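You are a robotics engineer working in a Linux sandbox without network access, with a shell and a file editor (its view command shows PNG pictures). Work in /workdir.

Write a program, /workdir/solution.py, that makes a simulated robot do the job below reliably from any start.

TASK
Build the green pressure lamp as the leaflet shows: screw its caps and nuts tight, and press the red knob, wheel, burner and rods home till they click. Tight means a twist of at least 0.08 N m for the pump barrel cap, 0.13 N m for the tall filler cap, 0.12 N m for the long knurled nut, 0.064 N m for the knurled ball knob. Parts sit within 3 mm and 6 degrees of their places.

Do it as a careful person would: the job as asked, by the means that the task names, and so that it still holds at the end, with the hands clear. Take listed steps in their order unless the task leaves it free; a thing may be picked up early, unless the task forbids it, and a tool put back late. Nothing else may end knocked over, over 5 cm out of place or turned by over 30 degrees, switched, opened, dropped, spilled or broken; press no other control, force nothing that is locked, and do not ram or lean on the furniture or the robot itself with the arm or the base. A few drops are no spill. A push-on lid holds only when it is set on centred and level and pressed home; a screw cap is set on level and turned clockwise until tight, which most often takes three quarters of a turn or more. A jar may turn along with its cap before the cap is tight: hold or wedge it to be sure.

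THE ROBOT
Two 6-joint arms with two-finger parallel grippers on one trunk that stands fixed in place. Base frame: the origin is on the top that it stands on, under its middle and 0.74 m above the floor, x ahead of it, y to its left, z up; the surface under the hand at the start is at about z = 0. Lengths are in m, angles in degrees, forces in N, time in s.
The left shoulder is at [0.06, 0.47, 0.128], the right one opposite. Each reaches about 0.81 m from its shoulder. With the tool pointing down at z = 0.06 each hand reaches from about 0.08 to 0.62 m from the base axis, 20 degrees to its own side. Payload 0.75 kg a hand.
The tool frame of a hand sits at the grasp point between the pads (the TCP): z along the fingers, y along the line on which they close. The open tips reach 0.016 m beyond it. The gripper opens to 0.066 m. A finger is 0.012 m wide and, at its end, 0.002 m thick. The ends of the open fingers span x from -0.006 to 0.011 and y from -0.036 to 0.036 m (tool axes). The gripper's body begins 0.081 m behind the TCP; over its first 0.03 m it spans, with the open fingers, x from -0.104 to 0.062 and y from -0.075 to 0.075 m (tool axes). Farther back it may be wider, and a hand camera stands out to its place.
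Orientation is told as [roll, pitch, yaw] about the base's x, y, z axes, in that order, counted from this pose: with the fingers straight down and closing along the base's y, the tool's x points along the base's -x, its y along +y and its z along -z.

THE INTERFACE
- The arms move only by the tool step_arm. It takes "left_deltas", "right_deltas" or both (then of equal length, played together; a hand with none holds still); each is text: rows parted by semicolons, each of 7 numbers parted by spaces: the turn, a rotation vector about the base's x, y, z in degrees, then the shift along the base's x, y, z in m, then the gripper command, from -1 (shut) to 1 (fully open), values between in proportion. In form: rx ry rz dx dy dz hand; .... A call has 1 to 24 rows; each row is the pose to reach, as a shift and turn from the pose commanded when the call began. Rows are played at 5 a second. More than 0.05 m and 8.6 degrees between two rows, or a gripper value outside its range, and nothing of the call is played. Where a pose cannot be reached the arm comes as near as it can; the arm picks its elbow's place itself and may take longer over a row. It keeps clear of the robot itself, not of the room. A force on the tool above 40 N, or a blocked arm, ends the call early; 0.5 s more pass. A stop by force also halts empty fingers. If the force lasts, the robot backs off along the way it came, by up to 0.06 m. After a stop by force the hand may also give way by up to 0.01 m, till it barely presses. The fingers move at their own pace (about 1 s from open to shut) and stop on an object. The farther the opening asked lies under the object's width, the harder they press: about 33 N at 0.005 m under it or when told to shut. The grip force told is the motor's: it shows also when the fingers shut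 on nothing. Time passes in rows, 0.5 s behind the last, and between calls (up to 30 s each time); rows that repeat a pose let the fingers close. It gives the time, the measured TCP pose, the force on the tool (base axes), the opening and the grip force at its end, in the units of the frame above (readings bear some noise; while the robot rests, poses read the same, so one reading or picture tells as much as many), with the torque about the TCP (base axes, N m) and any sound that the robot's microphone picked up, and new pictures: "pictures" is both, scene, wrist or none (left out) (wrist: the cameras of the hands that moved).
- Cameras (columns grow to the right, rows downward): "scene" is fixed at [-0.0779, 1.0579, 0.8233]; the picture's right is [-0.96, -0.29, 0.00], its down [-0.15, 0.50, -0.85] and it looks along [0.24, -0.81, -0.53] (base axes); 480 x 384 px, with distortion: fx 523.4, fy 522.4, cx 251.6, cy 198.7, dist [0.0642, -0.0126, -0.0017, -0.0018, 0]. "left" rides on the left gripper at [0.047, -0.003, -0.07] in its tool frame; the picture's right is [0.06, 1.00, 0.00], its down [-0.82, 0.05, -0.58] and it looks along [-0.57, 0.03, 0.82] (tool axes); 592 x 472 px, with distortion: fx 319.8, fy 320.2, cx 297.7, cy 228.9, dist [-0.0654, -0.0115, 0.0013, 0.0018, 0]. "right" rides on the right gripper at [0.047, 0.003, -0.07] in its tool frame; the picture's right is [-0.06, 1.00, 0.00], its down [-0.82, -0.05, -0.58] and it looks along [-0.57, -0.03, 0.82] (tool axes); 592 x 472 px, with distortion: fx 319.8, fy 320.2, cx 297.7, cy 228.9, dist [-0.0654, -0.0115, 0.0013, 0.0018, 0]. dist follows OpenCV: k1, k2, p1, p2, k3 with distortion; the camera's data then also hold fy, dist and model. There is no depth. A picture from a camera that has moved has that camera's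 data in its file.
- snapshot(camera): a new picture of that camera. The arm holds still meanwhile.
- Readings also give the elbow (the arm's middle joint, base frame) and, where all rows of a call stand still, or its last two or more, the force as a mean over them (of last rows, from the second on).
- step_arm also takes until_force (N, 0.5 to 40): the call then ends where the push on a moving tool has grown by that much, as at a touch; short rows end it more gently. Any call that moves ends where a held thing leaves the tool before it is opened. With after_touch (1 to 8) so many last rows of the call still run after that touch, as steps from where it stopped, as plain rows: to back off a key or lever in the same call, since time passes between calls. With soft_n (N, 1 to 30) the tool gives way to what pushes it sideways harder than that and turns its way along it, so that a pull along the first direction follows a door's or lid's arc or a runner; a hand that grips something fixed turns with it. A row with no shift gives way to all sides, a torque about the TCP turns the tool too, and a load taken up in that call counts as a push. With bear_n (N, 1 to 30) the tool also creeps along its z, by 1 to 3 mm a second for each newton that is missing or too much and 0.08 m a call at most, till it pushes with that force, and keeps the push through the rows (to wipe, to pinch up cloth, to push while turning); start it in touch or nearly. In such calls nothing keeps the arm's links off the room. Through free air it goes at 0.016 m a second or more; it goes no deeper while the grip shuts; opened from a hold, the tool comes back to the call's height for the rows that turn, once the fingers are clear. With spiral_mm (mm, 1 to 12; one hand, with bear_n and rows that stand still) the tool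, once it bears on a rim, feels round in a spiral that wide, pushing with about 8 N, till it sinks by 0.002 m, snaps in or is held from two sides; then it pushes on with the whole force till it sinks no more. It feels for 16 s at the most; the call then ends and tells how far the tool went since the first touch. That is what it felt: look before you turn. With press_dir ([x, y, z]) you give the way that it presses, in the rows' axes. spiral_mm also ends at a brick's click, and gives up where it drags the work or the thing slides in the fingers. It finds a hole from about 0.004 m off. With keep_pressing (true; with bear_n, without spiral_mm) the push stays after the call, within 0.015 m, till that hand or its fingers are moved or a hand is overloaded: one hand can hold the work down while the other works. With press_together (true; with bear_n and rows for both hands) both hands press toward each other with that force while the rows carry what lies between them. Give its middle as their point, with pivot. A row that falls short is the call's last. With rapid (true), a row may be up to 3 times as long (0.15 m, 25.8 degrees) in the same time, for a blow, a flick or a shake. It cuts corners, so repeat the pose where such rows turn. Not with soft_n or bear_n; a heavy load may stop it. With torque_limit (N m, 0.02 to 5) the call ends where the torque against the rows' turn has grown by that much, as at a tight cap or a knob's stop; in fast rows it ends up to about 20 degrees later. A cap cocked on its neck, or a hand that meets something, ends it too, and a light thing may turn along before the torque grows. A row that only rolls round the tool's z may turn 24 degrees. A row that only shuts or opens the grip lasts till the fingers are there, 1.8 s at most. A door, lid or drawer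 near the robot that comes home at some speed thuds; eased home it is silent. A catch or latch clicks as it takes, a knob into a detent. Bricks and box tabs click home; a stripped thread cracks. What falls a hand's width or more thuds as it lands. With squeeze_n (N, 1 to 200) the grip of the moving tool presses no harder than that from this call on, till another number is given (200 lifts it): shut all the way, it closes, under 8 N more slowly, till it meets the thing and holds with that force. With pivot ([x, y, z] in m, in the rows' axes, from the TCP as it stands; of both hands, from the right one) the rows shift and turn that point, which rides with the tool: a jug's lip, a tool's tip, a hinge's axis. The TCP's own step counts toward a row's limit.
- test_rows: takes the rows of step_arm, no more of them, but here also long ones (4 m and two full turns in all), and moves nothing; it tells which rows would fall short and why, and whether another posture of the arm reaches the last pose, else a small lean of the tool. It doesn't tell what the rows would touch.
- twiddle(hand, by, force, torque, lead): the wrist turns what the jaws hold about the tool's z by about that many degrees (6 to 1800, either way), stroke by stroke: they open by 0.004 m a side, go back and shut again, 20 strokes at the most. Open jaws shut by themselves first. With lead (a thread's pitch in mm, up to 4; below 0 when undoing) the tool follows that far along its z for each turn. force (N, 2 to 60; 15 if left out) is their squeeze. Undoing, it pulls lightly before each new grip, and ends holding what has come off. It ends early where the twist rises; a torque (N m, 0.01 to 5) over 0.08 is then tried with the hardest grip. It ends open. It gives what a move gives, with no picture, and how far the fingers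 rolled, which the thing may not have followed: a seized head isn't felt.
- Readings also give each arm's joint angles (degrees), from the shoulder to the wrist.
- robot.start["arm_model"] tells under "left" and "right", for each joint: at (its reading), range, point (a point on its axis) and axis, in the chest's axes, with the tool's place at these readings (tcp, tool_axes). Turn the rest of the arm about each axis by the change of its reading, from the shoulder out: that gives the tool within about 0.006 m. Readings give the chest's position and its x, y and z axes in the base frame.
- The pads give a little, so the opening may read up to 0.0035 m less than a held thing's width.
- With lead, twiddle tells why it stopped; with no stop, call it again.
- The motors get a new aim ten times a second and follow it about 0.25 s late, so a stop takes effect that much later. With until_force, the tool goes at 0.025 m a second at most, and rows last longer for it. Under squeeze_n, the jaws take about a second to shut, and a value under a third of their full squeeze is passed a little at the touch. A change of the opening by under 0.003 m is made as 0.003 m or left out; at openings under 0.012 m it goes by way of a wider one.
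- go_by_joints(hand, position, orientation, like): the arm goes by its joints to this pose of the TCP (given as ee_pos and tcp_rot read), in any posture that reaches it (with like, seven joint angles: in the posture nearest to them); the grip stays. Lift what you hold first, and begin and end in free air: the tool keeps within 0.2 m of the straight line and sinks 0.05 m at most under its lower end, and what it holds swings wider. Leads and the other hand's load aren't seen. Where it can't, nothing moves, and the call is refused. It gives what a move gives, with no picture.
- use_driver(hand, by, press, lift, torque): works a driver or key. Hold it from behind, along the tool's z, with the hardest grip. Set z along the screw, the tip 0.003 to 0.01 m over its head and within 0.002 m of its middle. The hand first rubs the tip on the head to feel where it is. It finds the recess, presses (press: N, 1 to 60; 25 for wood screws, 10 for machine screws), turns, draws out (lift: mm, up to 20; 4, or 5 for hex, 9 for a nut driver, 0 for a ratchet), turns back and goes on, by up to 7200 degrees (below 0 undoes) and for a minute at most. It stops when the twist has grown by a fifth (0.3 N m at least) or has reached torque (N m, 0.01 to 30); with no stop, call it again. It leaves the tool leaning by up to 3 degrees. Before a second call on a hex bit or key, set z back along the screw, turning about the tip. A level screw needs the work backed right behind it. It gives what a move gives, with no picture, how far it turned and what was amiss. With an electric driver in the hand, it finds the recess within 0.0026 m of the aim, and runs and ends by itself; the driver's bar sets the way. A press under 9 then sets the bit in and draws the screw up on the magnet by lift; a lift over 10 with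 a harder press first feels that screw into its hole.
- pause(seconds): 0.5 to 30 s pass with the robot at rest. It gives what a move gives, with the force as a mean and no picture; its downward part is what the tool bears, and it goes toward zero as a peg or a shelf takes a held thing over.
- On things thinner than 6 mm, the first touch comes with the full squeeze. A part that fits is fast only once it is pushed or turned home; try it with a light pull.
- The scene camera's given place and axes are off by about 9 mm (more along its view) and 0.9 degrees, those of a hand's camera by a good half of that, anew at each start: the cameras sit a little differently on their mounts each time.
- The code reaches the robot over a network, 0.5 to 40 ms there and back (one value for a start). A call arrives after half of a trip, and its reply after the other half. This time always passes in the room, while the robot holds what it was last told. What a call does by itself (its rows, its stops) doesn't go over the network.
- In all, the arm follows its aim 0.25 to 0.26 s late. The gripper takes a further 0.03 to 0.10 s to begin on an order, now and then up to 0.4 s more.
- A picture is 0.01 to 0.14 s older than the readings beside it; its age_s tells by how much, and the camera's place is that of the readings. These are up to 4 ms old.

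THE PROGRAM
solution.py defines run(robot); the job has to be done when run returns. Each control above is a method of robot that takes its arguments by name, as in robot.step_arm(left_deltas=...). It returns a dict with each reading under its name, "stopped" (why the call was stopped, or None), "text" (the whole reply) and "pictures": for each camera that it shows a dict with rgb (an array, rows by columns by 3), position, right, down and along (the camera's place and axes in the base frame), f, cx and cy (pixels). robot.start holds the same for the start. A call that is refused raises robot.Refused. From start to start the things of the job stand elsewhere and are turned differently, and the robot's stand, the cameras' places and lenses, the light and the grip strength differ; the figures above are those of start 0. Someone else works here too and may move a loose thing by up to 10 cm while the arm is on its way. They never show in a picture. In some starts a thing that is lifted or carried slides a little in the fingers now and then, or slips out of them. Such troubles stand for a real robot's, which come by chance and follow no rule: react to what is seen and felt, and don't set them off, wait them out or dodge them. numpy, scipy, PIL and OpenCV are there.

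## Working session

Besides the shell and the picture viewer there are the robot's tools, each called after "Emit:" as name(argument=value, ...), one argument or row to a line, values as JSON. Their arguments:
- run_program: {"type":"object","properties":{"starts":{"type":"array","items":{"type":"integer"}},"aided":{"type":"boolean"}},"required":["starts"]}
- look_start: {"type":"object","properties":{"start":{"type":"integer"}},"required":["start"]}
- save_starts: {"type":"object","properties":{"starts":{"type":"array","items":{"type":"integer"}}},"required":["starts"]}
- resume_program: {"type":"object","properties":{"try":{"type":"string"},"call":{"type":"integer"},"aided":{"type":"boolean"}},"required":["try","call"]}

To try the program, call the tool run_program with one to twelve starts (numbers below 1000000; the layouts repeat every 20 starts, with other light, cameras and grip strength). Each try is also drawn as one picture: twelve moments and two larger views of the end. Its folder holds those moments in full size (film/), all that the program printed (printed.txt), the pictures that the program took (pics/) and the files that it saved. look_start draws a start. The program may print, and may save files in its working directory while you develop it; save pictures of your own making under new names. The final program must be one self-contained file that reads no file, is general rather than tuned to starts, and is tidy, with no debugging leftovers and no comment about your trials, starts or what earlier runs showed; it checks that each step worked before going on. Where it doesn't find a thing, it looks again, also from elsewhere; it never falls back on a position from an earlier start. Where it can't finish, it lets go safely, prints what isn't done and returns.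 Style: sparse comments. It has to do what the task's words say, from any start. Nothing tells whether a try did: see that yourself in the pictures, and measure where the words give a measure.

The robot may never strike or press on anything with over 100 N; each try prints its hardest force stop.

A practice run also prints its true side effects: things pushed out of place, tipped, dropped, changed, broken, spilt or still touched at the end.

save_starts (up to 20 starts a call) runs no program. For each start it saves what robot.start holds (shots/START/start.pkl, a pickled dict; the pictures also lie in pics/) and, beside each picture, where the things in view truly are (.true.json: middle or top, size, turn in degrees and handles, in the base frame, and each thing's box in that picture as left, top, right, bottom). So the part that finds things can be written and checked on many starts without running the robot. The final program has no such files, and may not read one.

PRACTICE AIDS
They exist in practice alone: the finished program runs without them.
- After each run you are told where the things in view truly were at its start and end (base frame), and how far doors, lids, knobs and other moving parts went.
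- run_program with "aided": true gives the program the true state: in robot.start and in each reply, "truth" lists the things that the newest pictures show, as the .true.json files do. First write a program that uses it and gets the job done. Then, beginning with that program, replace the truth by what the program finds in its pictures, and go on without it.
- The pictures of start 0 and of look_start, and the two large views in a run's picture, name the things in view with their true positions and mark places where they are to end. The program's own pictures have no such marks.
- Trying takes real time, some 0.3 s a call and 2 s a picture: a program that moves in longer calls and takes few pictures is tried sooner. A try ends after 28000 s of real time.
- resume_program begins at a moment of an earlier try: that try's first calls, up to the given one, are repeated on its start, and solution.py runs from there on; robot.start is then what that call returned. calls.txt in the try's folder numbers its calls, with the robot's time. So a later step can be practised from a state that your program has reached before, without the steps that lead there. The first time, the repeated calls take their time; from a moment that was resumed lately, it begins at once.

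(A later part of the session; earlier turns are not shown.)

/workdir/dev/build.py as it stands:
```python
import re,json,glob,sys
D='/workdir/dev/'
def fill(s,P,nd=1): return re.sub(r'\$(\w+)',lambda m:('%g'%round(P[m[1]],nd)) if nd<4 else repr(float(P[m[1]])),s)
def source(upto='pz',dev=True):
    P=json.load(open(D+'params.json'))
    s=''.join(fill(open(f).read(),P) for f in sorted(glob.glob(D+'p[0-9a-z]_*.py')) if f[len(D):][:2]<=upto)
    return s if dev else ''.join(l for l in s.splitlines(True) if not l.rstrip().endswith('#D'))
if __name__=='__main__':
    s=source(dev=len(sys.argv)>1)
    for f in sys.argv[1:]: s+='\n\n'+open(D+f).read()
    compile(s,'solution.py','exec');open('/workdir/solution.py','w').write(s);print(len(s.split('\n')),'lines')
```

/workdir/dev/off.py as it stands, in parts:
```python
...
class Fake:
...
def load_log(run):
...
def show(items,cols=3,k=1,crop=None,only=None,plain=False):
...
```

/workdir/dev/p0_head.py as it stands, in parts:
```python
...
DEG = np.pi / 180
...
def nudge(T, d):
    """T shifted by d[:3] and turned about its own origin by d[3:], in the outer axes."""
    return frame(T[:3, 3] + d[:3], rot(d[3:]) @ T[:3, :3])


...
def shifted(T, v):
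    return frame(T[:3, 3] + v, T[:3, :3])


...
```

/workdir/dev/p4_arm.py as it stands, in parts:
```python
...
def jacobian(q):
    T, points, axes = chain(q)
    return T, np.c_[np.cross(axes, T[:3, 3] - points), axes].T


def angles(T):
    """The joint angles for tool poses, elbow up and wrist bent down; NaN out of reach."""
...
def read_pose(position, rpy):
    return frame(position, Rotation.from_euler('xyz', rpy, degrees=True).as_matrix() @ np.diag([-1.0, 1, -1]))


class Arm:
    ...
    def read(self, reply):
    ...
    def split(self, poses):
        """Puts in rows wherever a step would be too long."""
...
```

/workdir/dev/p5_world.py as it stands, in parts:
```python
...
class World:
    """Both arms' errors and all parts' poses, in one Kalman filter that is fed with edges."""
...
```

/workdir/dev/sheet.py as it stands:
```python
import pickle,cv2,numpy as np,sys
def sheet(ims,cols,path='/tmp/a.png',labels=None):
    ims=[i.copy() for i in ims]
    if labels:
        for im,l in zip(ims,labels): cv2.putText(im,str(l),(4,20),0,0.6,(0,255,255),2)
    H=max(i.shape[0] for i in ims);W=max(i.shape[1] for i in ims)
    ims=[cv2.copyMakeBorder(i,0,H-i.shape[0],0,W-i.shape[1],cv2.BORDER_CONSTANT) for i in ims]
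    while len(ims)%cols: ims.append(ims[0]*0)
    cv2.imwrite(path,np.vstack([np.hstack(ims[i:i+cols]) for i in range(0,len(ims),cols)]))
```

```bash
cd /workdir/runs; grep -v "  fit\|steer" 010_start20/out.txt | cut -c1-200 | head -150
```

```text
28/36 SURVEY collar:1 globe:1 hood:1 burner:2 pump cap:1 knob:1 strainer:0 wheel:0 filler cap:1 nut:MISSING ball:(-162.8 -195.4 -0.2|-0.6 -0.2 0.0)
28/36 CHECKPOINT survey
28/36 STEP plunger
28/36   plan plunger right cost 1.5 = 0.2 + 1.3 lean 0 turn 345>330 wall 0 stroke 0 [56.76 22.24 82.42 -1.34 76.1  89.54]
39/60    gripped (0.0 0.2 1.6|0.1 -0.1 -0.1) opening 4.7 [2.  1.2 6.9]
43/65    observe plunger 2 (-0.7 -58.6 104.6|0.2 1.1 -15.2) local (3.0 0.0 60.7|-23.2 -177.7 -0.1)
48/67    observe plunger 2 (1.4 -58.8 96.1|-0.7 -0.2 -15.2) local (3.2 0.1 60.6|-23.2 -177.7 0.1)
52/69    observe plunger 2 (1.0 -58.8 89.3|-0.5 -0.0 -15.5) local (3.1 0.0 60.6|-23.2 -177.7 -0.1)
56/72    gate 0 (0.9 -58.1 88.7|-0.1 0.5 -15.8) off [1.   0.15 0.61]
57/74      sink 8.0 owed 3.1 (0.4 -58.0 83.9|0.1 0.7 -15.9) [2.  3.8 2.8] [ 0.07 -0.37  0.04 -0.06 -0.35  0.12]
58/74      sink 3.0 owed 4.1 (0.7 -58.0 82.3|0.1 0.6 -15.9) [0.8 0.7 4.5] [ 0.1  -0.31  0.22 -0.05 -0.54  0.14]
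60/74    observe plunger 2 (0.5 -57.8 82.2|0.3 0.9 -15.9) local (3.3 0.0 60.7|-23.2 -177.4 0.1)
65/78    observe plunger 1 (0.2 -57.0 78.9|-1.9 -7.5 -16.2) local (0.0 -56.8 66.8|-1.9 -7.6 -16.1)
65/78 CHECKPOINT plunger
65/78 STEP pump cap
65/78   plan pump cap right cost 2.9 = 0.5 + 2.4 lean 0 turn 0>135 wall 0 stroke 90 [ 57.38  23.17  83.53  -1.32  74.24 -75.02]
75/91    gripped (-0.0 -0.4 1.3|-0.2 0.4 0.4) opening 26.8 [0.8 1.6 6.7]
79/98    observe pump cap 2 (1.5 -58.0 158.8|0.7 -0.1 134.9) local (2.6 0.1 18.1|0.6 178.9 0.4)
83/99    observe pump cap 2 (-7.8 -53.8 153.3|-0.3 -0.0 135.0) local (2.7 0.1 18.0|0.6 179.0 0.4)
87/101    observe pump cap 2 (-8.5 -53.7 147.6|-0.7 -0.0 134.9) local (2.7 0.2 18.0|0.6 179.2 0.3)
91/104    gate 0 (-8.9 -52.7 144.4|0.8 -0.7 134.8) off [-0.96  0.51  1.2 ]
92/105      sink 3.0 owed 0.3 (-8.1 -52.7 141.8|0.7 -0.7 134.8) [1.  1.6 2.6] [ 0.01 -0.3   0.15  0.14 -0.12 -0.23]
93/106      sink 2.3 owed 0.3 (-8.4 -52.8 139.5|0.7 -0.4 134.8) [1.6 1.4 3.5] [-0.02 -0.42  0.35  0.15 -0.42 -0.25]
97/107    observe pump cap 2 (-8.4 -53.0 135.2|1.1 0.0 134.8) local (2.6 0.2 18.0|0.6 179.0 0.2)
99/109    gate 1 (-8.0 -53.2 133.8|0.5 0.2 135.3) off [-0.08  0.22  1.6 ]
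100/110      sink 3.0 owed 0.2 (-8.0 -53.2 131.0|0.5 0.1 135.3) [1.8 2.1 3. ] [ 0.24 -0.44  0.38 -0.24 -0.46 -0.01]
101/110      sink 2.2 owed 0.0 (-7.5 -52.2 128.3|0.5 0.0 135.3) [1.  2.2 3.7] [ 0.22 -0.6   0.52 -0.23 -0.33 -0.02]
106/113    observe pump cap 2 (0.1 -57.2 97.0|-0.8 2.3 135.7) local (3.0 0.4 17.9|-0.5 -179.9 1.4)
110/116    observe pump cap 1 (0.4 -59.0 90.9|-0.4 2.5 135.6) local (3.2 0.5 18.1|-0.5 -179.2 1.7)
113/118    gate 2 (0.4 -57.8 88.7|0.7 1.8 135.5) off [0.42 0.65 0.5 ]
114/119      sink 3.0 owed 2.2 (0.9 -58.1 87.8|0.7 1.8 135.4) [1.7 3.3 7.5] [ 0.03 -0.46  0.2   0.07 -0.42 -0.01]
115/120      sink 3.0 owed 2.4 (1.0 -58.4 85.4|0.7 1.6 135.4) [0.4 1.6 5.8] [ 0.06 -0.33  0.11  0.08 -0.38  0.  ]
116/120      sink 3.0 owed 5.0 (1.1 -58.4 85.4|0.7 1.6 135.4) [ 0.8  0.2 15.6] [ 0.07 -0.14  0.39  0.09 -0.77 -0.01]
118/120    observe pump cap 1 (1.0 -58.3 85.0|-0.9 2.5 135.3) local (3.0 0.5 18.5|-0.4 -177.8 2.0)
120/125      turn (0.8 -58.2 84.3|0.0 2.2 90.5) [ 1.6  5.2 -3.5] Mz 0.03 Mtool -0.03 [-0.16 -2.22  0.12 -0.07 -0.1   0.38] op 27.4 []
121/127      turn (0.9 -58.2 84.2|0.8 1.7 45.6) [4.8 9.2 1.8] Mz 0.02 Mtool -0.03 [-0.13 -2.21  0.18 -0.07 -0.18  0.31] op 27.4 []
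124/130    stroke 0 (0.9 -58.2 84.3|0.8 1.7 45.6)
129/139      turn (0.7 -58.5 84.7|2.0 1.1 0.8) [3.  6.3 0.6] Mz -0.01 Mtool 0.01 [ 0.19 -2.12  0.08 -0.07 -0.18  0.37] op 28.4 []
130/141      turn (0.5 -58.5 84.7|2.0 0.3 -43.9) [-5.2 -8.9  0.7] Mz 0.01 Mtool -0.00 [ 0.21 -0.42 -0.56 -0.09 -0.28  0.49] op 28.4 []
133/143    stroke 1 (0.4 -58.4 84.7|2.0 0.3 -44.0)
139/153      turn (0.5 -58.4 84.3|2.2 -0.6 -89.0) [5.7 6.4 0.7] Mz 0.03 Mtool -0.03 [ 0.15 -2.23  0.22  0.09 -0.33  0.09] op 27.4 []
140/155      turn (0.6 -58.2 84.4|1.8 -2.0 -133.8) [-1.9 -5.3  1.4] Mz -0.01 Mtool -0.00 [ 0.17 -0.44 -0.5   0.04 -0.34  0.34] op 27.4 []
143/157    stroke 2 (0.5 -58.2 84.4|1.8 -2.0 -133.8)
149/167      turn (0.1 -58.9 84.4|1.0 -3.5 -178.2) [5.4 5.  2. ] Mz 0.02 Mtool -0.02 [ 0.18 -2.24  0.22  0.05 -0.34  0.7 ] op 28.4 []
150/170      turn (-1.3 -58.9 84.2|0.1 3.3 136.9) [-5.7 -9.3  0. ] Mz 0.05 Mtool -0.04 [ 0.05 -0.14 -1.05  0.14  0.04  0.2 ] op 28.4 []
153/171    stroke 3 (-1.2 -58.9 84.2|0.0 3.4 136.9)
159/181      turn (-1.7 -56.8 83.8|1.1 2.6 92.2) [4.8 8.  2.8] Mz 0.03 Mtool -0.03 [ 0.08 -2.25  0.19  0.01 -0.28  0.34] op 27.4 []
160/184      turn (-1.0 -55.9 83.8|1.8 1.8 47.5) [7.  9.7 1.4] Mz 0.00 Mtool -0.00 [ 0.14 -2.12  0.06 -0.1   0.21  0.45] op 27.4 []
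163/186    stroke 4 (-1.3 -56.2 83.9|1.8 1.9 47.4)
172/195    observe pump cap 0 (-1.4 -56.2 84.1|1.7 2.0 47.4) local (-1.7 -56.1 71.9|1.7 1.8 47.4)
172/195 CHECKPOINT pump cap
172/195 STEP knob
172/195   plan knob right cost 1.2 = 0.6 + 0.7 lean -10 turn 300>330 wall 0 stroke 0 [52.16 22.66 79.82  8.91 80.05 82.73]
184/212    gripped (-0.4 -0.1 2.0|0.1 -0.3 0.1) opening 20.0 [ 2.8 -0.3 11.2]
188/218    observe knob 2 (0.3 -56.8 159.8|4.8 3.8 30.0) local (0.8 0.0 18.8|88.3 152.7 1.5)
193/221    observe knob 2 (-8.7 -53.4 152.5|0.7 0.6 30.2) local (1.2 -0.0 18.4|88.6 153.2 0.9)
197/222    observe knob 2 (-8.7 -53.0 146.9|0.9 0.7 30.3) local (1.9 -0.1 17.5|89.0 154.0 0.4)
201/226    gate 0 (-7.7 -53.3 144.2|0.1 -0.3 30.3) off [-0.09  0.09  0.99]
202/227      sink 8.0 owed 0.0 (-6.6 -51.9 135.8|0.3 -0.6 30.2) [1.1 1.3 3.3] [ 0.1  -0.38  0.28 -0.06 -0.38 -0.15]
203/229      sink 8.0 owed 1.3 (-6.5 -51.6 129.2|0.4 -0.8 30.1) [0.9 1.4 3.5] [ 0.07 -0.3   0.42 -0.02 -0.47 -0.21]
204/229      sink 3.0 owed 1.7 (-6.6 -52.1 126.8|0.3 -0.7 30.1) [2.7 2.1 2.3] [ 0.1  -0.23  0.43 -0.01 -0.59 -0.21]
205/230      sink 3.0 owed 1.7 (-6.5 -51.7 124.0|0.3 -0.7 30.1) [1.5 1.9 3.1] [ 0.07 -0.29  0.56 -0.01 -0.65 -0.23]
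206/231      sink 3.0 owed 1.0 (-6.6 -51.8 120.6|0.3 -0.8 30.1) [1.9 1.3 3.2] [ 0.07 -0.26  0.43 -0.01 -0.53 -0.24]
207/232      sink 8.0 owed 0.7 (-6.4 -51.8 112.4|0.4 -0.9 30.3) [1.5 1.9 2.8] [ 0.07 -0.22  0.32  0.04 -0.36 -0.08]
208/233      sink 3.0 owed 0.6 (-6.5 -51.9 109.4|0.4 -0.9 30.3) [1.1 2.  2.2] [ 0.07 -0.2   0.29  0.05 -0.38 -0.09]
209/234      sink 3.0 owed 0.8 (-6.5 -51.7 106.7|0.4 -0.8 30.3) [1.4 1.7 3.3] [ 0.06 -0.24  0.41  0.03 -0.48 -0.05]
210/234      sink 3.0 owed 2.2 (-6.0 -51.0 105.2|0.5 -1.1 30.3) [ 3.   5.4 13.6] [ 0.05 -0.16  0.58  0.05 -0.47 -0.02]
211/235      sink 3.0 owed 3.4 (-6.5 -50.3 103.7|0.6 -1.2 30.4) [ 1.9  5.3 14.5] [-0.05 -0.02  0.66  0.05 -0.53 -0.03]
212/236      sink 3.0 owed 3.9 (-7.3 -49.9 101.7|0.8 -1.3 30.5) [ 0.6  4.  14.9] [-0.16  0.18  0.54  0.03 -0.42 -0.09]
213/237      sink 3.0 owed 4.5 (-7.5 -49.9 100.0|0.8 -1.4 30.5) [ 2.3  4.4 15.5] [-0.19  0.3   0.59  0.06 -0.52 -0.08]
215/237    observe knob 0 (-7.6 -49.8 100.0|0.8 -1.4 30.5) local (2.0 -0.1 17.5|89.0 154.0 0.4)
216/238      press (-7.5 -49.8 99.8|1.0 -1.3 30.5) [ 1.3  4.1 16.5] [-0.3   0.07 -0.03] [-0.11  0.42  0.84 -0.11 -0.84 -0.02] []
217/239      press (-7.5 -49.6 99.5|1.2 -1.4 30.4) [ 1.6  3.6 20.5] [-0.33  0.13  0.01] [-0.11  0.67  0.89 -0.16 -0.92 -0.02] []
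218/240      press (-7.6 -49.3 99.4|1.3 -1.5 30.4) [ 0.   2.3 21. ] [-0.35  0.12 -0.03] [-0.11  0.91  0.99 -0.21 -1.05 -0.01] []
219/240      press (-7.6 -48.6 98.9|1.5 -1.6 30.4) [-2.3 -0.7 20.8] [-0.36  0.15 -0.02] [-0.12  1.02  1.2  -0.31 -1.21 -0.01] []
220/241      press (-7.7 -47.4 98.2|1.8 -1.8 30.4) [-1.   3.3 25.3] [-0.37  0.19 -0.02] [-0.14  1.17  1.31 -0.46 -1.13  0.  ] []
221/242      press (-7.0 -46.1 97.0|2.2 -2.1 30.3) [ 1.4  4.4 19.9] [-0.19  0.29 -0.02] [-0.13  1.36  1.26 -0.51 -0.74  0.01] []
222/242      press (-6.3 -45.9 95.2|2.2 -2.3 30.3) [ 2.3  5.7 27.3] [-0.35  0.31 -0.06] [-0.11  1.39  1.35 -0.41 -0.75  0.01] []
223/243      press (-6.0 -45.5 95.2|2.4 -2.4 30.3) [ 1.4  4.9 30.4] [-0.44  0.29 -0.02] [-0.11  1.61  1.49 -0.41 -0.89  0.01] []
225/243    observe knob 0 (-6.0 -45.5 95.2|2.4 -2.4 30.3) local (2.0 -0.1 17.5|89.0 154.0 0.4)
230/247    observe knob 0 (-6.1 -45.3 95.5|2.5 -2.5 30.3) local (-6.4 -45.2 83.3|2.5 -2.6 30.4)
230/247 CHECKPOINT knob
230/247 END wall 390 cpu 25
```

```bash
cd /workdir/runs; grep -v "  fit\|steer" 010_start21/out.txt | cut -c1-190; grep -v "  fit\|steer" 010_start28/out.txt | cut -c1-190; cat 010_start21/printed.txt | head -20
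```

```text
28/35 SURVEY collar:1 globe:1 hood:1 burner:1 pump cap:0 knob:1 strainer:0 wheel:0 filler cap:0 nut:2 ball:(-115.6 -55.2 12.6|1.7 -1.4 -0.1)
28/35 CHECKPOINT survey
28/35 STEP strainer
28/35   plan strainer right cost 2.4 = 0.5 + 1.9 lean 20 turn 270>90 wall 0 stroke 0 [ 54.17  36.04  61.04  14.36  67.1  -38.4 ]
39/58    gripped (-0.3 0.4 0.1|-0.3 -0.3 -0.1) opening 19.9 [-0.7  1.7 15. ]
44/68    observe strainer 2 (1.1 58.2 107.8|-0.0 2.2 -180.0) local (9.9 -0.1 30.0|-116.7 -117.0 19.1)
49/71    observe strainer 2 (-0.3 58.1 101.0|-0.0 -0.6 -180.0) local (10.0 -0.1 29.9|-116.6 -117.0 19.2)
53/72    observe strainer 2 (0.5 57.7 96.5|-0.2 -1.6 -180.0) local (9.9 -0.1 29.9|-116.7 -117.1 19.3)
54/73    gate 0 (0.6 57.9 93.3|-0.5 -1.9 -180.0) off [0.37 0.79 1.6 ]
55/74      sink 3.0 owed 0.0 (-0.1 56.9 88.2|-0.7 -2.5 -179.7) [2.  3.3 3.5] [ 0.16 -0.47  0.48  0.08 -0.5  -0.09]
56/74      sink 3.0 owed 0.0 (-0.1 56.8 84.7|-0.7 -2.6 -179.6) [1.6 3.2 2.8] [ 0.17 -0.47  0.38  0.08 -0.42 -0.02]
57/75      sink 3.0 owed 0.5 (-0.0 57.2 82.2|-0.6 -2.4 -179.6) [2.6 2.9 4.4] [ 0.14 -0.41  0.35  0.08 -0.33  0.02]
58/76      sink 3.0 owed 1.1 (-0.2 56.8 79.9|-0.6 -2.4 -179.6) [2.2 2.9 2.9] [ 0.17 -0.34  0.37  0.06 -0.46  0.04]
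59/77      sink 3.0 owed 2.8 (-0.2 57.1 78.7|-0.5 -2.3 -179.5) [ 4.3  3.  12.1] [ 0.15 -0.27  0.57  0.05 -0.64  0.06]
60/77      sink 3.0 owed 5.3 (0.2 57.8 78.7|-0.4 -1.9 -179.5) [ 3.5  2.1 15. ] [ 0.17 -0.13  0.83 -0.   -0.76  0.04]
62/77    observe strainer 2 (0.2 58.4 78.6|-0.4 0.5 -179.6) local (9.5 -0.1 30.1|-117.6 -118.0 17.8)
67/81    observe strainer 2 (0.5 58.9 78.6|0.3 2.6 -179.6) local (0.2 59.1 66.6|0.5 2.8 -179.6)
67/81 CHECKPOINT strainer
67/81 STEP wheel
67/81   plan wheel right cost 1.1 = 0.4 + 0.6 lean -10 turn 330>345 wall 0 stroke 0 [56.11 33.51 64.39 11.55 85.7  70.83]
78/96    gripped (0.1 0.6 0.7|0.0 -0.1 0.1) opening 28.8 [1.  0.4 8.1]
82/103    observe wheel 2 (-56.8 -0.2 113.9|0.1 1.6 14.7) local (1.1 -0.1 18.1|44.6 165.9 4.0)
87/106    observe wheel 2 (-58.6 -0.5 106.2|-0.7 0.1 14.9) local (1.2 -0.3 17.8|44.5 165.8 4.9)
91/107    observe wheel 2 (-58.0 0.0 100.0|-0.1 -0.3 14.7) local (1.2 -0.3 17.7|44.4 165.5 5.1)
95/110    gate 0 (-58.4 0.1 97.9|0.3 0.1 14.2) off [-0.65  0.19  1.63]
96/111      sink 3.0 owed 2.3 (-58.5 0.4 97.2|0.5 0.2 14.2) [ 1.8 -0.8  5.9] [-0.04  0.02 -0.02  0.08 -0.26 -0.05]
97/112      sink 3.0 owed 0.0 (-58.3 0.2 91.4|0.2 0.4 14.3) [0.9 1.  3. ] [-0.02 -0.32  0.02  0.08 -0.26  0.11]
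98/112      sink 3.0 owed 2.5 (-58.1 0.3 90.9|0.4 0.4 14.3) [ 1.8  0.6 11.8] [ 0.04 -0.21  0.3  -0.02 -0.59  0.12]
99/113      sink 3.0 owed 4.2 (-58.5 0.5 90.0|0.6 0.4 14.2) [ 2.4  1.4 17. ] [ 0.05  0.09  0.2  -0.16 -0.54  0.03]
101/113    observe wheel 2 (-58.4 0.3 89.6|0.3 0.2 14.2) local (0.9 -0.3 18.0|44.3 165.3 5.5)
102/114      press (-58.3 0.3 89.5|0.4 0.0 14.2) [ 2.8  0.8 18.8] [-0.36  0.12  0.07] [ 0.04  0.29  0.31 -0.12 -0.69 -0.05] []
103/115      press (-58.3 0.5 89.5|0.6 -0.0 14.2) [ 2.3  0.1 18.5] [-0.36  0.16  0.07] [ 0.05  0.49  0.45 -0.15 -0.86 -0.06] []
104/116      press (-58.1 0.5 89.2|0.9 -0.2 14.2) [ 1.4 -0.7 21.1] [-0.36  0.15  0.03] [ 0.11  0.86  0.24 -0.26 -0.68  0.06] []
105/116      press (-58.1 0.6 89.1|1.0 -0.2 14.2) [ 0.7 -2.5 22.4] [-0.37  0.17  0.09] [ 0.1   0.96  0.53 -0.25 -1.02 -0.02] []
106/117    >> step_arm None heard: snap
106/117      press (-58.3 0.4 88.2|1.1 -0.3 14.4) [ 0.  -2.5 22.1] [-0.44  0.19  0.13] [ 0.12  1.22  0.4  -0.31 -1.    0.14] []
107/118      press (-58.3 0.6 88.0|1.3 -0.4 14.4) [ 0.6 -3.  24.4] [-0.49  0.24  0.12] [ 0.11  1.44  0.47 -0.29 -1.1   0.11] []
108/118      press (-58.2 0.7 87.7|1.3 -0.4 14.4) [-1.  -5.3 24.7] [-0.49  0.29  0.11] [ 0.12  1.56  0.69 -0.29 -1.37  0.04] []
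109/119      press (-58.1 0.9 86.2|1.4 -0.5 14.4) [-1.7 -5.1 25.2] [-0.52  0.27  0.1 ] [ 0.11  1.65  0.74 -0.29 -1.4   0.08] []
110/120      press (-57.8 1.1 84.3|1.6 -0.7 14.5) [-0.7 -4.6 24.2] [-0.48  0.29  0.16] [ 0.13  1.8   0.61 -0.28 -1.21  0.15] []
111/120      press (-57.7 1.2 83.0|1.7 -0.7 14.6) [-1.6 -6.7 25.1] [-0.41  0.21  0.13] [ 0.15  1.91  0.64 -0.32 -1.27  0.31] []
112/121      press (-57.8 1.2 82.0|1.7 -0.8 14.6) [-2.3 -7.2 25.1] [-0.42  0.25  0.15] [ 0.13  2.07  0.66 -0.29 -1.38  0.29] []
113/122      press (-57.6 1.5 80.5|1.9 -0.9 14.7) [-3.3 -8.3 24.7] [-0.39  0.25  0.13] [ 0.14  2.17  0.69 -0.3  -1.35  0.39] []
114/123      press (-57.5 1.5 78.6|1.9 -0.9 14.9) [-3.8 -8.3 23.5] [-0.36  0.26  0.19] [ 0.14  2.22  0.73 -0.28 -1.43  0.49] []
115/123      press (-57.5 1.7 74.5|1.9 -0.8 14.8) [ 0.2 -4.2 31.6] [-0.61  0.21  0.15] [ 0.16  2.09  0.63 -0.36 -1.27  0.49] []
117/123    observe wheel 1 (-56.2 0.8 86.0|3.0 0.8 14.9) local (1.3 -0.1 6.5|44.8 167.0 4.2)
122/126    observe wheel 2 (-57.9 0.5 87.9|0.8 0.0 14.8) local (-58.1 0.6 75.6|0.9 -0.1 14.9)
122/126 CHECKPOINT wheel
122/126 STEP filler cap
122/126   plan filler cap right cost 5.0 = 0.4 + 4.6 lean 10 turn 75>105 wall 0 stroke 60 [ 55.58  46.39  41.62   9.44  85.73 -49.35]
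133/141    gripped (-0.3 0.1 0.4|0.3 0.3 0.1) opening 30.0 [0.2 0.9 5.9]
137/147    observe filler cap 2 (-0.3 57.9 116.5|-0.0 0.5 29.9) local (5.5 0.1 22.5|104.3 -136.0 -7.7)
142/150    observe filler cap 2 (1.2 59.4 106.9|0.2 0.0 29.9) local (5.4 0.1 22.6|104.4 -136.1 -7.8)
146/152    gate 0 (0.0 58.6 101.2|-0.1 -0.3 30.2) off [-0.51  0.2   2.3 ]
147/153      sink 3.0 owed 0.8 (0.2 59.4 99.0|-0.0 -0.4 30.1) [ 9.2 13.   2.8] [ 0.09 -2.85 -0.27 -0.05  0.09  0.08]
148/154      sink 2.8 owed 0.2 (0.1 59.1 95.7|-0.1 -0.4 30.1) [ 9.3 14.3  1.6] [ 0.07 -2.88 -0.28 -0.    0.03  0.  ]
152/156    observe filler cap 2 (0.3 57.2 97.4|-0.1 -0.0 29.8) local (5.4 0.1 22.7|104.3 -136.0 -7.9)
156/159    gate 1 (-0.7 57.4 93.0|0.2 -0.0 29.9) off [-0.88 -0.61  1.15]
157/160      sink 3.0 owed 2.9 (-0.1 58.0 92.8|0.4 -0.1 29.8) [ 9.6 13.8  1.8] [-0.14 -2.75 -0.49  0.19 -0.04 -0.07]
158/160      sink 3.0 owed 2.3 (-0.2 57.9 89.6|0.4 -0.1 29.8) [ 9.3 13.3  1. ] [-0.14 -2.7  -0.61  0.19  0.04 -0.04]
159/161      sink 3.0 owed 2.4 (-0.0 57.8 87.1|0.4 -0.2 29.8) [ 8.9 12.5  2.3] [-0.12 -2.61 -0.69  0.18  0.09 -0.01]
160/162      sink 3.0 owed 4.3 (0.1 58.2 86.3|0.6 -0.3 29.9) [ 7.9 11.9  3. ] [-0.11 -2.55 -0.39  0.14 -0.1   0.05]
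162/162    observe filler cap 2 (0.2 58.0 86.1|-0.6 -0.5 29.9) local (5.5 0.1 22.8|103.8 -135.4 -9.1)
164/165      turn (0.2 58.0 86.0|-0.7 -0.4 -0.2) [ 9.2 14.   2.4] Mz 0.04 Mtool 0.02 [ 0.12 -2.74  0.11 -0.05 -0.19  0.13] op 30.5 []
165/167      turn (-0.2 58.2 85.7|-0.6 -0.2 -30.5) [-4.  -8.  -0.8] Mz 0.01 Mtool 0.02 [ 0.13  0.03 -1.57 -0.19  0.57  0.02] op 30.5 []
168/169    stroke 0 (-0.0 57.9 85.7|-0.9 -0.6 -30.5)
174/177      turn (-0.6 57.9 85.8|-0.9 -0.3 -60.5) [ 6.   9.3 -0.5] Mz 0.00 Mtool 0.03 [ 0.11 -2.53 -0.25 -0.12  0.02  0.34] op 30.2 []
175/179      turn (-0.6 58.1 85.6|-1.0 -0.0 -90.4) [ -7.5 -14.3  -0.9] Mz 0.04 Mtool -0.01 [ 0.16 -0.1  -1.31 -0.16  0.32  0.43] op 30.2 []
178/180    stroke 1 (-0.0 58.1 85.5|-0.6 -0.9 -90.4)
184/189      turn (-0.8 58.0 84.9|-1.1 -0.6 -120.3) [-0.3  0.6 -4.3] Mz 0.01 Mtool 0.01 [ 0.11 -2.38 -0.61 -0.15  0.18  0.26] op 29.8 []
185/191      turn (-0.6 59.1 84.9|-1.2 -0.1 -150.5) [1.4 0.8 3.2] Mz 0.01 Mtool 0.02 [ 0.11 -0.18 -1.13 -0.1   0.35  0.08] op 29.8 []
188/192    stroke 2 (0.2 59.2 85.4|-0.2 -0.4 -150.6)
194/201      turn (-0.3 59.4 85.0|0.7 0.9 179.6) [ 7.7 13.4  1.8] Mz 0.07 Mtool -0.03 [ 0.08 -2.63 -0.1  -0.19 -0.14  0.44] op 30.5 []
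195/202      turn (1.1 59.8 84.7|0.6 0.4 149.4) [-3.5 -6.9  1. ] Mz 0.06 Mtool -0.03 [ 0.15 -0.12 -1.3  -0.04  0.51  0.1 ] op 30.5 []
198/204    stroke 3 (0.8 59.8 85.2|0.8 1.1 149.4)
204/213      turn (0.5 59.2 84.1|1.1 0.5 119.6) [ 8.5 15.5  3. ] Mz 0.05 Mtool -0.01 [ 0.   -2.42 -0.61 -0.02  0.43  0.21] op 30.2 []
205/214      turn (0.2 58.9 84.1|1.2 0.2 89.4) [ -6.4 -12.2   0.1] Mz 0.03 Mtool -0.02 [ 0.08 -0.08 -1.31 -0.16  0.25  0.09] op 30.2 []
208/216    stroke 4 (0.0 58.7 84.7|-0.3 1.5 89.4)
217/224    observe filler cap 2 (-0.6 58.2 84.4|-0.2 2.2 90.0) local (-0.7 58.2 72.3|-0.2 2.1 90.0)
217/224 CHECKPOINT filler cap
217/224 END wall 359 cpu 19
28/35 SURVEY collar:0 globe:1 hood:1 burner:1 pump cap:0 knob:0 strainer:1 wheel:0 filler cap:1 nut:1 ball:(-177.9 -238.3 -0.0|-0.6 -0.4 -0.0)
28/35 CHECKPOINT survey
28/35 STEP collar
28/35   plan collar left cost 1.3 = 0.5 + 0.9 lean 10 turn 225>330 wall 1 stroke 0 [-62.13  32.18  64.27   5.72  74.66 -27.67]
39/62    gripped (0.5 -0.5 3.0|0.2 -0.4 -0.2) opening 2.7 [-1.2  0.   3.2]
43/68    observe collar 2 (-0.6 0.2 156.7|-0.1 0.3 104.8) local (9.7 -38.6 44.3|-161.9 -67.5 14.9)
48/71    observe collar 2 (0.3 0.8 145.8|0.5 -0.4 104.7) local (9.6 -38.6 44.3|-161.9 -67.5 14.9)
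52/72    observe collar 2 (0.8 -0.7 144.7|0.6 -0.3 104.7) local (9.6 -38.6 44.3|-161.9 -67.5 14.9)
54/74    gate 0 (0.0 -0.0 139.1|1.7 -0.8 104.8) off [ 0.33 -1.19  1.6 ]
55/75      sink 3.0 owed 0.0 (-0.3 0.1 133.6|2.0 -0.9 104.7) [  7.7 -14.5   3.7] [-0.12 -3.3   0.51  0.16 -0.46 -0.12]
60/78    observe collar 2 (0.7 0.3 111.6|-0.1 0.2 104.8) local (9.6 -38.5 44.3|-162.0 -67.5 14.8)
64/80    observe collar 2 (-1.3 0.0 105.9|0.3 0.7 104.8) local (9.5 -38.6 44.3|-161.9 -67.5 14.8)
68/83    gate 1 (1.6 0.1 106.9|-0.5 0.4 104.8) off [1.23 0.5  2.61]
69/84      sink 8.0 owed 0.0 (1.6 0.1 95.4|-0.3 0.3 104.6) [-0.8  1.3  1.5] [ 0.   -0.22 -0.18  0.11 -0.13 -0.03]
70/85      sink 8.0 owed 0.2 (1.6 -0.4 87.6|-0.2 0.3 104.5) [ 0.7 -2.1  2.7] [ 0.02 -0.44  0.26  0.13 -0.44 -0.16]
71/85      sink 3.0 owed 0.1 (1.6 -0.2 84.5|-0.1 0.2 104.6) [ 2.  -2.1  3.1] [ 0.02 -0.49  0.33  0.13 -0.57 -0.1 ]
72/86      sink 3.0 owed 1.0 (1.7 -0.6 82.4|-0.2 0.2 104.6) [ 1.  -1.3  3.3] [ 0.04 -0.52  0.54  0.1  -0.7  -0.12]
73/87      sink 3.0 owed 0.9 (2.1 -0.8 79.5|-0.3 0.2 104.6) [ 1.6 -1.4  3.5] [ 0.03 -0.56  0.62  0.07 -0.68 -0.1 ]
74/88      sink 3.0 owed 0.4 (1.5 -0.2 76.1|-0.1 0.2 104.6) [ 1.1 -2.2  7.8] [ 0.04 -0.46  0.4   0.11 -0.67 -0.13]
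75/88      sink 3.0 owed 3.2 (1.7 -0.9 76.1|-0.4 0.3 104.6) [ 2.3 -4.8 15.3] [ 0.05 -0.32  0.69  0.13 -0.84 -0.17]
76/89      sink 3.0 owed 5.7 (1.9 -1.1 76.2|-0.9 0.5 104.5) [ 2.4 -5.2 14.8] [ 0.05  0.14  0.42  0.12 -0.56 -0.2 ]
78/89    observe collar 2 (1.3 -0.8 76.2|-0.1 0.4 104.4) local (10.1 -38.5 44.3|-161.7 -67.5 15.8)
83/92    observe collar 2 (1.3 -1.0 76.1|-0.2 0.3 104.3) local (1.2 -1.0 64.0|-0.3 0.2 104.3)
83/92 CHECKPOINT collar
83/92 STEP plate
83/92   plan plate left cost 1.4 = 0.5 + 0.8 lean -10 turn 45>45 wall 1 stroke 0 [ -61.62   27.87   68.15   -9.43   80.72 -100.22]
94/104    gripped (-0.0 0.0 1.0|0.2 0.8 -0.3) opening 15.0 [0.5 0.5 7.6]
95/106    >> step_arm stopped in row 5 (left hand): the held thing left the tool; the commanded pose is now the measured one stopped in row 5 (left hand): the held thing left the tool; the c
95/106 Traceback (most recent call last):
  File "solution.py", line 1641, in run
    try: f(REC)
         ~^^^^^
  File "solution.py", line 1689, in run
    say('STEP', n); build_in(world, STEP[n]); checkpoint(world, n)
                    ~~~~~~~~^^^^^^^^^^^^^^^^
  File "solution.py", line 1589, in build_in
    take(arm, step, part, plan.grasp)
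    ~~~~^^^^^^^^^^^^^^^^^^^^^^^^^^^^^
  File "solution.py", line 1479, in take
    line(arm, shifted(arm.T, rise * Z))
    ~~~~^^^^^^^^^^^^^^^^^^^^^^^^^^^^^^^
  File "solution.py", line 1172, in line
    raise Trouble(f'the {arm.side} arm was stopped')
<run_path>.Trouble: the left arm was stopped

95/106 END wall 163 cpu 17
```

```bash
cd /workdir/dev; cat >> off.py <<'E'
def joint_log(run,side,n0,n1):
    d,calls,fits=load_log(run)
    rb=Fake(calls[0][2]);w=World(rb);a=getattr(w,side);cmd=None;D=[]
    for n in range(1,n1+1):
        name,k,r=calls[n]
        if name=='snapshot': continue
        if name=='go_by_joints' and k['hand']==side: cmd=shifted(read_pose(k['position'],k['orientation']),-a.shoulder)
        elif k.get(side+'_deltas') and cmd is not None:
            R=np.array(k[side+'_deltas'].split(';')[-1].split(),float);cmd=nudge(cmd,np.r_[R[3:6],R[:3]*DEG])
        else: continue
        a.read(r)
        if cmd is not None and n>=n0:
            T,J=jacobian(a.q);D.append(np.r_[n,(angles(cmd)-a.q)/DEG,J.T@np.r_[a.force,a.moment],a.force,a.reading[2,3]*1e3,a.q/DEG,r[side+'_grip_force']])
    return np.array(D)
E
OMP_NUM_THREADS=1 python - <<'E'
from off import *
D=joint_log('010_start21','right',92,116)
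for r in D: print(int(r[0]),' '.join('%5.2f/%5.2f'%(r[1+j],r[7+j]) for j in range(6)),r[13:17],r[-1])
E
grep steer ../runs/010_start21/out.txt | sed -n '20,52p' | cut -c1-150
```

```text
92 -0.15/ 0.02 -2.50/-0.63 -0.14/-2.78  0.23/ 0.22 -0.01/-1.96  0.16/ 0.02 [ 5.4  9.6  1.5 -9.7] 33.4
93 -0.14/-0.12 -2.47/-0.78 -0.21/-3.08  0.36/ 0.20  0.03/-2.15  0.14/-0.00 [  6.1  10.2   1.7 -10.9] 33.0
94 -0.13/-0.80 -2.44/-0.26 -0.27/-2.75  0.50/-0.11  0.07/-2.12  0.15/-0.02 [  7.2   9.3   0.7 -10.9] 33.0
95 -0.11/-0.09 -2.43/ 0.68 -0.28/-1.14  0.28/ 0.02  0.04/-1.38 -0.12/-0.01 [  3.4   5.7  -1.6 -10.6] 33.0
96 -0.05/-0.97  0.02/-2.69 -0.02/-1.54  0.08/-0.20 -0.26/ 0.22 -0.05/ 0.04 [  1.8  -0.8   5.9 -11.3] 33.2
97 -0.02/-0.12 -0.32/-1.33  0.02/-1.00  0.08/ 0.03 -0.26/-0.05  0.11/ 0.01 [  0.9   1.    3.  -17.1] 33.1
98  0.04/-0.63 -0.21/-5.65  0.30/-3.50 -0.02/ 0.13 -0.58/ 0.06  0.12/ 0.05 [  1.8   0.6  11.8 -17.6] 33.4
99  0.05/-0.66  0.08/-8.20  0.20/-5.20 -0.16/ 0.37 -0.53/-0.05  0.03/ 0.02 [  2.4   1.4  17.  -18.5] 33.1
102  0.04/-0.96  0.29/-9.08  0.32/-5.65 -0.12/ 0.28 -0.69/ 0.03 -0.05/ 0.01 [  2.8   0.8  18.8 -18.6] 32.6
103  0.05/-0.91  0.49/-8.89  0.45/-5.34 -0.15/ 0.30 -0.86/ 0.21 -0.07/ 0.01 [  2.3   0.1  18.5 -18.6] 33.1
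104  0.11/-0.75  0.86/-10.18  0.25/-5.85 -0.26/ 0.46 -0.67/ 0.42  0.06/ 0.05 [  1.4  -0.7  21.1 -18.9] 33.3
105  0.10/-0.83  0.96/-10.77  0.53/-5.75 -0.24/ 0.42 -1.02/ 0.83 -0.03/-0.01 [  0.7  -2.5  22.4 -19. ] 32.9
106  0.12/-0.48  1.22/-10.54  0.40/-5.50 -0.31/ 0.49 -1.00/ 0.98  0.13/-0.03 [  0.   -2.5  22.1 -19.9] 33.2
107  0.11/-0.88  1.44/-11.62  0.47/-6.10 -0.29/ 0.45 -1.10/ 1.05  0.11/-0.01 [  0.6  -3.   24.4 -20.1] 33.0
108  0.12/-0.75  1.56/-11.69  0.69/-5.47 -0.29/ 0.50 -1.37/ 1.63  0.04/ 0.01 [ -1.   -5.3  24.7 -20.4] 33.0
109  0.11/-0.41  1.65/-11.92  0.74/-5.55 -0.29/ 0.61 -1.40/ 1.68  0.08/ 0.02 [ -1.7  -5.1  25.2 -21.9] 33.5
110  0.13/-0.66  1.79/-11.46  0.61/-5.52 -0.28/ 0.50 -1.21/ 1.46  0.15/-0.04 [ -0.7  -4.6  24.2 -23.8] 32.8
111  0.15/-0.82  1.91/-11.95  0.64/-5.32 -0.32/ 0.42 -1.27/ 1.79  0.30/-0.03 [ -1.6  -6.7  25.1 -25.1] 33.0
112  0.13/-0.61  2.07/-11.89  0.66/-5.08 -0.29/ 0.49 -1.38/ 1.98  0.28/-0.05 [ -2.3  -7.2  25.1 -26.1] 33.4
113  0.14/-0.46  2.17/-11.67  0.69/-4.61 -0.30/ 0.52 -1.35/ 2.23  0.39/-0.03 [ -3.3  -8.3  24.7 -27.6] 33.1
114  0.14/-0.19  2.22/-11.07  0.73/-4.18 -0.28/ 0.56 -1.43/ 2.29  0.49/-0.10 [ -3.8  -8.3  23.5 -29.5] 32.8
115  0.16/-0.97  2.09/-15.11  0.63/-7.79 -0.35/ 0.56 -1.27/ 1.33  0.49/-0.02 [  0.2  -4.2  31.6 -33.6] 33.4
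88/106      steer [ 0.32 -0.16 -0.31  0.33  0.52 -0.32] [-0.28  0.    0.11  0.55 -0.09  0.  ] [ 1. -1.  1. -1. -1. -1.]
91/107      steer [ 0.21 -0.19 -2.24 -0.05  0.37 -0.  ] [-0.12  0.    0.44  0.21 -0.47  0.  ] [-1. -1.  1.  1. -1. -1.]
92/108      steer [-0.65 -0.12 -1.02 -0.2   0.41  0.15] [ 0.    0.    0.2   0.13 -0.11  0.  ] [-1. -1.  1.  1. -1. -1.]
93/109      steer [-0.37  0.47  0.12 -0.11  0.35  0.2 ] [ 0.    0.    0.    0.15 -0.04  0.  ] [-1. -1.  1.  1. -1. -1.]
94/109      steer [-0.48  0.49  0.15 -0.16  0.37  0.22] [ 0.    0.    0.    0.18 -0.03  0.  ] [-1. -1.  1.  1. -1. -1.]
127/136      steer [ 0.46  0.4  -5.76 -0.2  -0.17  0.21] [ 0.15  0.93  0.29 -0.22 -1.13  0.  ] [ 1.  1.  1. -1. -1.  1.]
128/137      steer [-0.06  0.71 -0.13  0.12  0.41 -0.3 ] [ 0.11  0.05  0.    0.   -0.14  0.44] [ 1.  1.  1. -1. -1.  1.]
129/138      steer [ 0.98  0.52 -6.95  0.29  0.24  0.25] [ 0.    1.2   0.28  0.   -1.38  0.  ] [ 1.  1.  1. -1. -1.  1.]
130/138      steer [-0.43 -0.68 -1.35  0.3   0.34  0.16] [ 0.    0.11  0.2  -0.06 -0.22  0.  ] [ 1.  1.  1. -1. -1.  1.]
131/139      steer [-0.3  -0.58  0.08  0.3   0.28  0.1 ] [ 0.    0.    0.08 -0.08  0.    0.  ] [ 1.  1.  1. -1. -1.  1.]
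138/148      steer [ 0.65  1.25 -3.81  0.46 -0.46 -0.  ] [ 0.07  0.    0.72 -0.16 -0.96  0.  ] [ 1. -1.  1. -1. -1. -1.]
139/149      steer [ 0.16  0.61 -4.92  0.22 -0.27 -0.02] [ 0.07  0.    0.92 -0.13 -0.91  0.  ] [ 1. -1.  1. -1. -1. -1.]
142/150      steer [-0.87 -0.98 -6.52 -0.27  0.04  0.  ] [ 0.07  0.    1.18 -0.13 -0.64  0.  ] [ 1. -1.  1. -1. -1. -1.]
143/150      steer [-0.31  0.25  2.88  0.56  0.17 -0.03] [ 0.04 -0.3   0.03  0.    0.    0.  ] [ 1. -1.  1. -1. -1. -1.]
144/151      steer [ 0.3   0.5   1.31  0.62  0.13 -0.02] [ 0.   -0.13  0.    0.   -0.14  0.  ] [ 1. -1.  1. -1. -1. -1.]
145/152      steer [ 0.27  0.05  3.69  0.53  0.19 -0.25] [ 0.   -0.36  0.   -0.04  0.    0.  ] [ 1. -1.  1. -1. -1. -1.]
148/154      steer [ 0.15 -1.16  0.09 -0.02  0.48 -0.  ] [-0.07 -0.17  0.29  0.    0.    0.  ] [ 1. -1.  1. -1. -1. -1.]
149/155      steer [-0.45  0.81  0.47  0.19  0.41  0.16] [-0.09  0.    0.    0.46 -0.1  -0.17] [-1. -1.  1. -1. -1. -1.]
152/156      steer [-0.11  0.69 -4.08  0.04  0.13 -0.  ] [ 0.    0.    0.78  0.12 -0.83  0.  ] [-1. -1.  1.  1. -1. -1.]
153/157      steer [-0.46 -0.85  1.04 -0.28  0.15  0.01] [-0.01 -0.28  0.33  0.    0.    0.  ] [-1. -1.  1.  1. -1. -1.]
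154/157      steer [ 0.17  0.24  1.58 -0.24  0.12 -0.07] [ 0.   -0.14  0.    0.   -0.05  0.  ] [-1. -1.  1.  1. -1. -1.]
155/158      steer [ 0.28  0.52  1.48 -0.28  0.11 -0.05] [ 0.   -0.13  0.    0.   -0.12  0.  ] [-1. -1.  1.  1. -1. -1.]
169/172      steer [-0.14 -0.65  0.05  0.05  0.57  0.53] [-0.2   0.    0.    0.5   0.2  -0.56] [-1.  1. -1.  1.  1. -1.]
170/172      steer [-0.5  -0.48  0.01 -0.18  0.31  0.  ] [0.   0.   0.   0.04 0.19 0.  ] [-1.  1. -1.  1.  1. -1.]
171/173      steer [ 0.02  0.46  0.12  0.07  0.12 -0.08] [ 0.    0.06 -0.12  0.07  0.    0.  ] [-1.  1. -1.  1.  1. -1.]
179/183      steer [-0.49  1.61  1.33 -0.21  0.13 -0.28] [ 0.    0.29 -0.73  0.35  0.39  0.  ] [-1.  1. -1.  1.  1. -1.]
180/184      steer [ 0.15  0.66  0.54 -0.41 -0.08 -0.41] [ 0.    0.25 -0.55  0.06  0.33  0.  ] [-1.  1. -1.  1.  1. -1.]
181/185      steer [ 0.06  0.58  0.55 -0.43 -0.06 -0.4 ] [ 0.    0.24 -0.53  0.06  0.34  0.  ] [-1.  1. -1.  1.  1. -1.]
189/195      steer [ 1.71 -0.6   0.25 -0.82 -0.34 -0.13] [ 0.    0.35 -0.74 -0.5   0.55  0.  ] [-1.  1. -1.  1.  1. -1.]
190/196      steer [ 0.28  0.29  0.61 -0.68 -0.26 -0.22] [ 0.19  0.27 -0.66 -0.58  0.48  0.46] [-1.  1. -1. -1.  1. -1.]
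191/197      steer [-0.7   0.18 -0.46 -0.21  0.21 -0.2 ] [0.07 0.05 0.   0.   0.05 0.28] [ 1.  1. -1. -1.  1.  1.]
199/207      steer [ 0.76 -0.49  0.51  0.28  0.22  0.56] [-0.22  0.   -0.07  0.36  0.09 -0.66] [-1.  1. -1.  1.  1. -1.]
200/208      steer [ 0.3  -0.18 -0.92  0.14  0.03 -0.03] [-0.04  0.08  0.    0.    0.    0.  ] [-1.  1. -1.  1.  1. -1.]
```

```bash
cd /workdir/dev; OMP_NUM_THREADS=1 python - <<'E'
from off import *
d,calls,fits=load_log('010_start28');print([n for n in fits if n>75]);print(calls[95][2]['text'][:300])
show([('010_start28',[77,78,n]) for n in [91]]+[('010_start21',[100,101,161])],cols=3,k=1)
E
```

```text
[77, 78, 82, 83, 86, 88]
clock: 105.6
left_ee_pos: [0.3833, 0.1893, 0.0752]
left_tcp_rot: [-1.3, 10.0, 40.3]
left_force: [0.0, 0.1, -0.2]
left_moment: [0.0, -0.04, 0.02]
left_opening: 0.0
left_grip_force: 24.5
left_joint angles: [36.3, 19.3, 0.0, 94.3, 10.8, 67.8, 72.5]
left_elbow: [0.1851, 0.3781, 0.3919]
right_ee_pos: [0.Traceback (most recent call last):
  File "<stdin>", line 3, in <module>
  File "/workdir/dev/off.py", line 63, in show
    else: ims.append(pic(d,calls,n)['rgb'][::-1,::-1,::-1])
                     ~~~^^^^^^^^^^^
  File "/workdir/dev/off.py", line 44, in pic
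    P=calls[n][2]['pictures'];cam=cam or list(P)[0]
                                         ~~~~~~~^^^
IndexError: list index out of range
```

```bash
cd /workdir/dev; grep -n "fit\|steer" ../runs/010_start28/out.txt | tail -12 | cut -c1-150; OMP_NUM_THREADS=1 python - <<'E'
from off import *
show([('010_start28',[77,78,88]),('010_start21',[100,101,161])],cols=3,k=1)
E
```

```text
93:82/92   fit r 82 ['collar'] 0.65 206 cam 0.0 collar 0.5
94:83/92   fit l 83 21 0.56 706 cam 0.2 globe 0.5
95:83/92   fit l 83 ['collar'] 0.69 390 cam 0.1 
100:86/98   fit l 86 22 0.50 911 cam 0.5 
101:86/98   fit l 86 ['plate'] 0.47 742 cam 0.0 
102:88/99   fit l 88 22 0.47 767 cam 0.1 
103:88/99   fit l 88 ['plate'] 0.46 599 cam 0.0 
104:88/99      steer [-1.37 -0.19 -6.34  0.08  0.06  0.29] [ 0.    0.49  0.6  -0.35 -0.87  0.  ] [ 1.  1.  1. -1. -1.  1.]
105:89/100      steer [-0.02 -1.33  0.97  0.06  0.1   0.15] [ 0.    0.    0.   -0.35 -0.18  0.  ] [ 1.  1.  1. -1. -1.  1.]
106:90/100      steer [ 0.83 -0.44 -6.22  0.38 -0.33 -0.12] [ 0.    0.75  0.11  0.   -0.76  0.23] [ 1.  1.  1. -1. -1.  1.]
107:91/101      steer [ 0.04  0.69 -1.44  0.57 -0.32  0.04] [ 0.06  0.    0.29  0.   -0.37  0.  ] [ 1.  1.  1. -1. -1.  1.]
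108:92/102      steer [-0.15  0.69  0.25  0.59 -0.3  -0.01] [0.06 0.   0.09 0.   0.   0.  ] [ 1.  1.  1. -1. -1.  1.]
```

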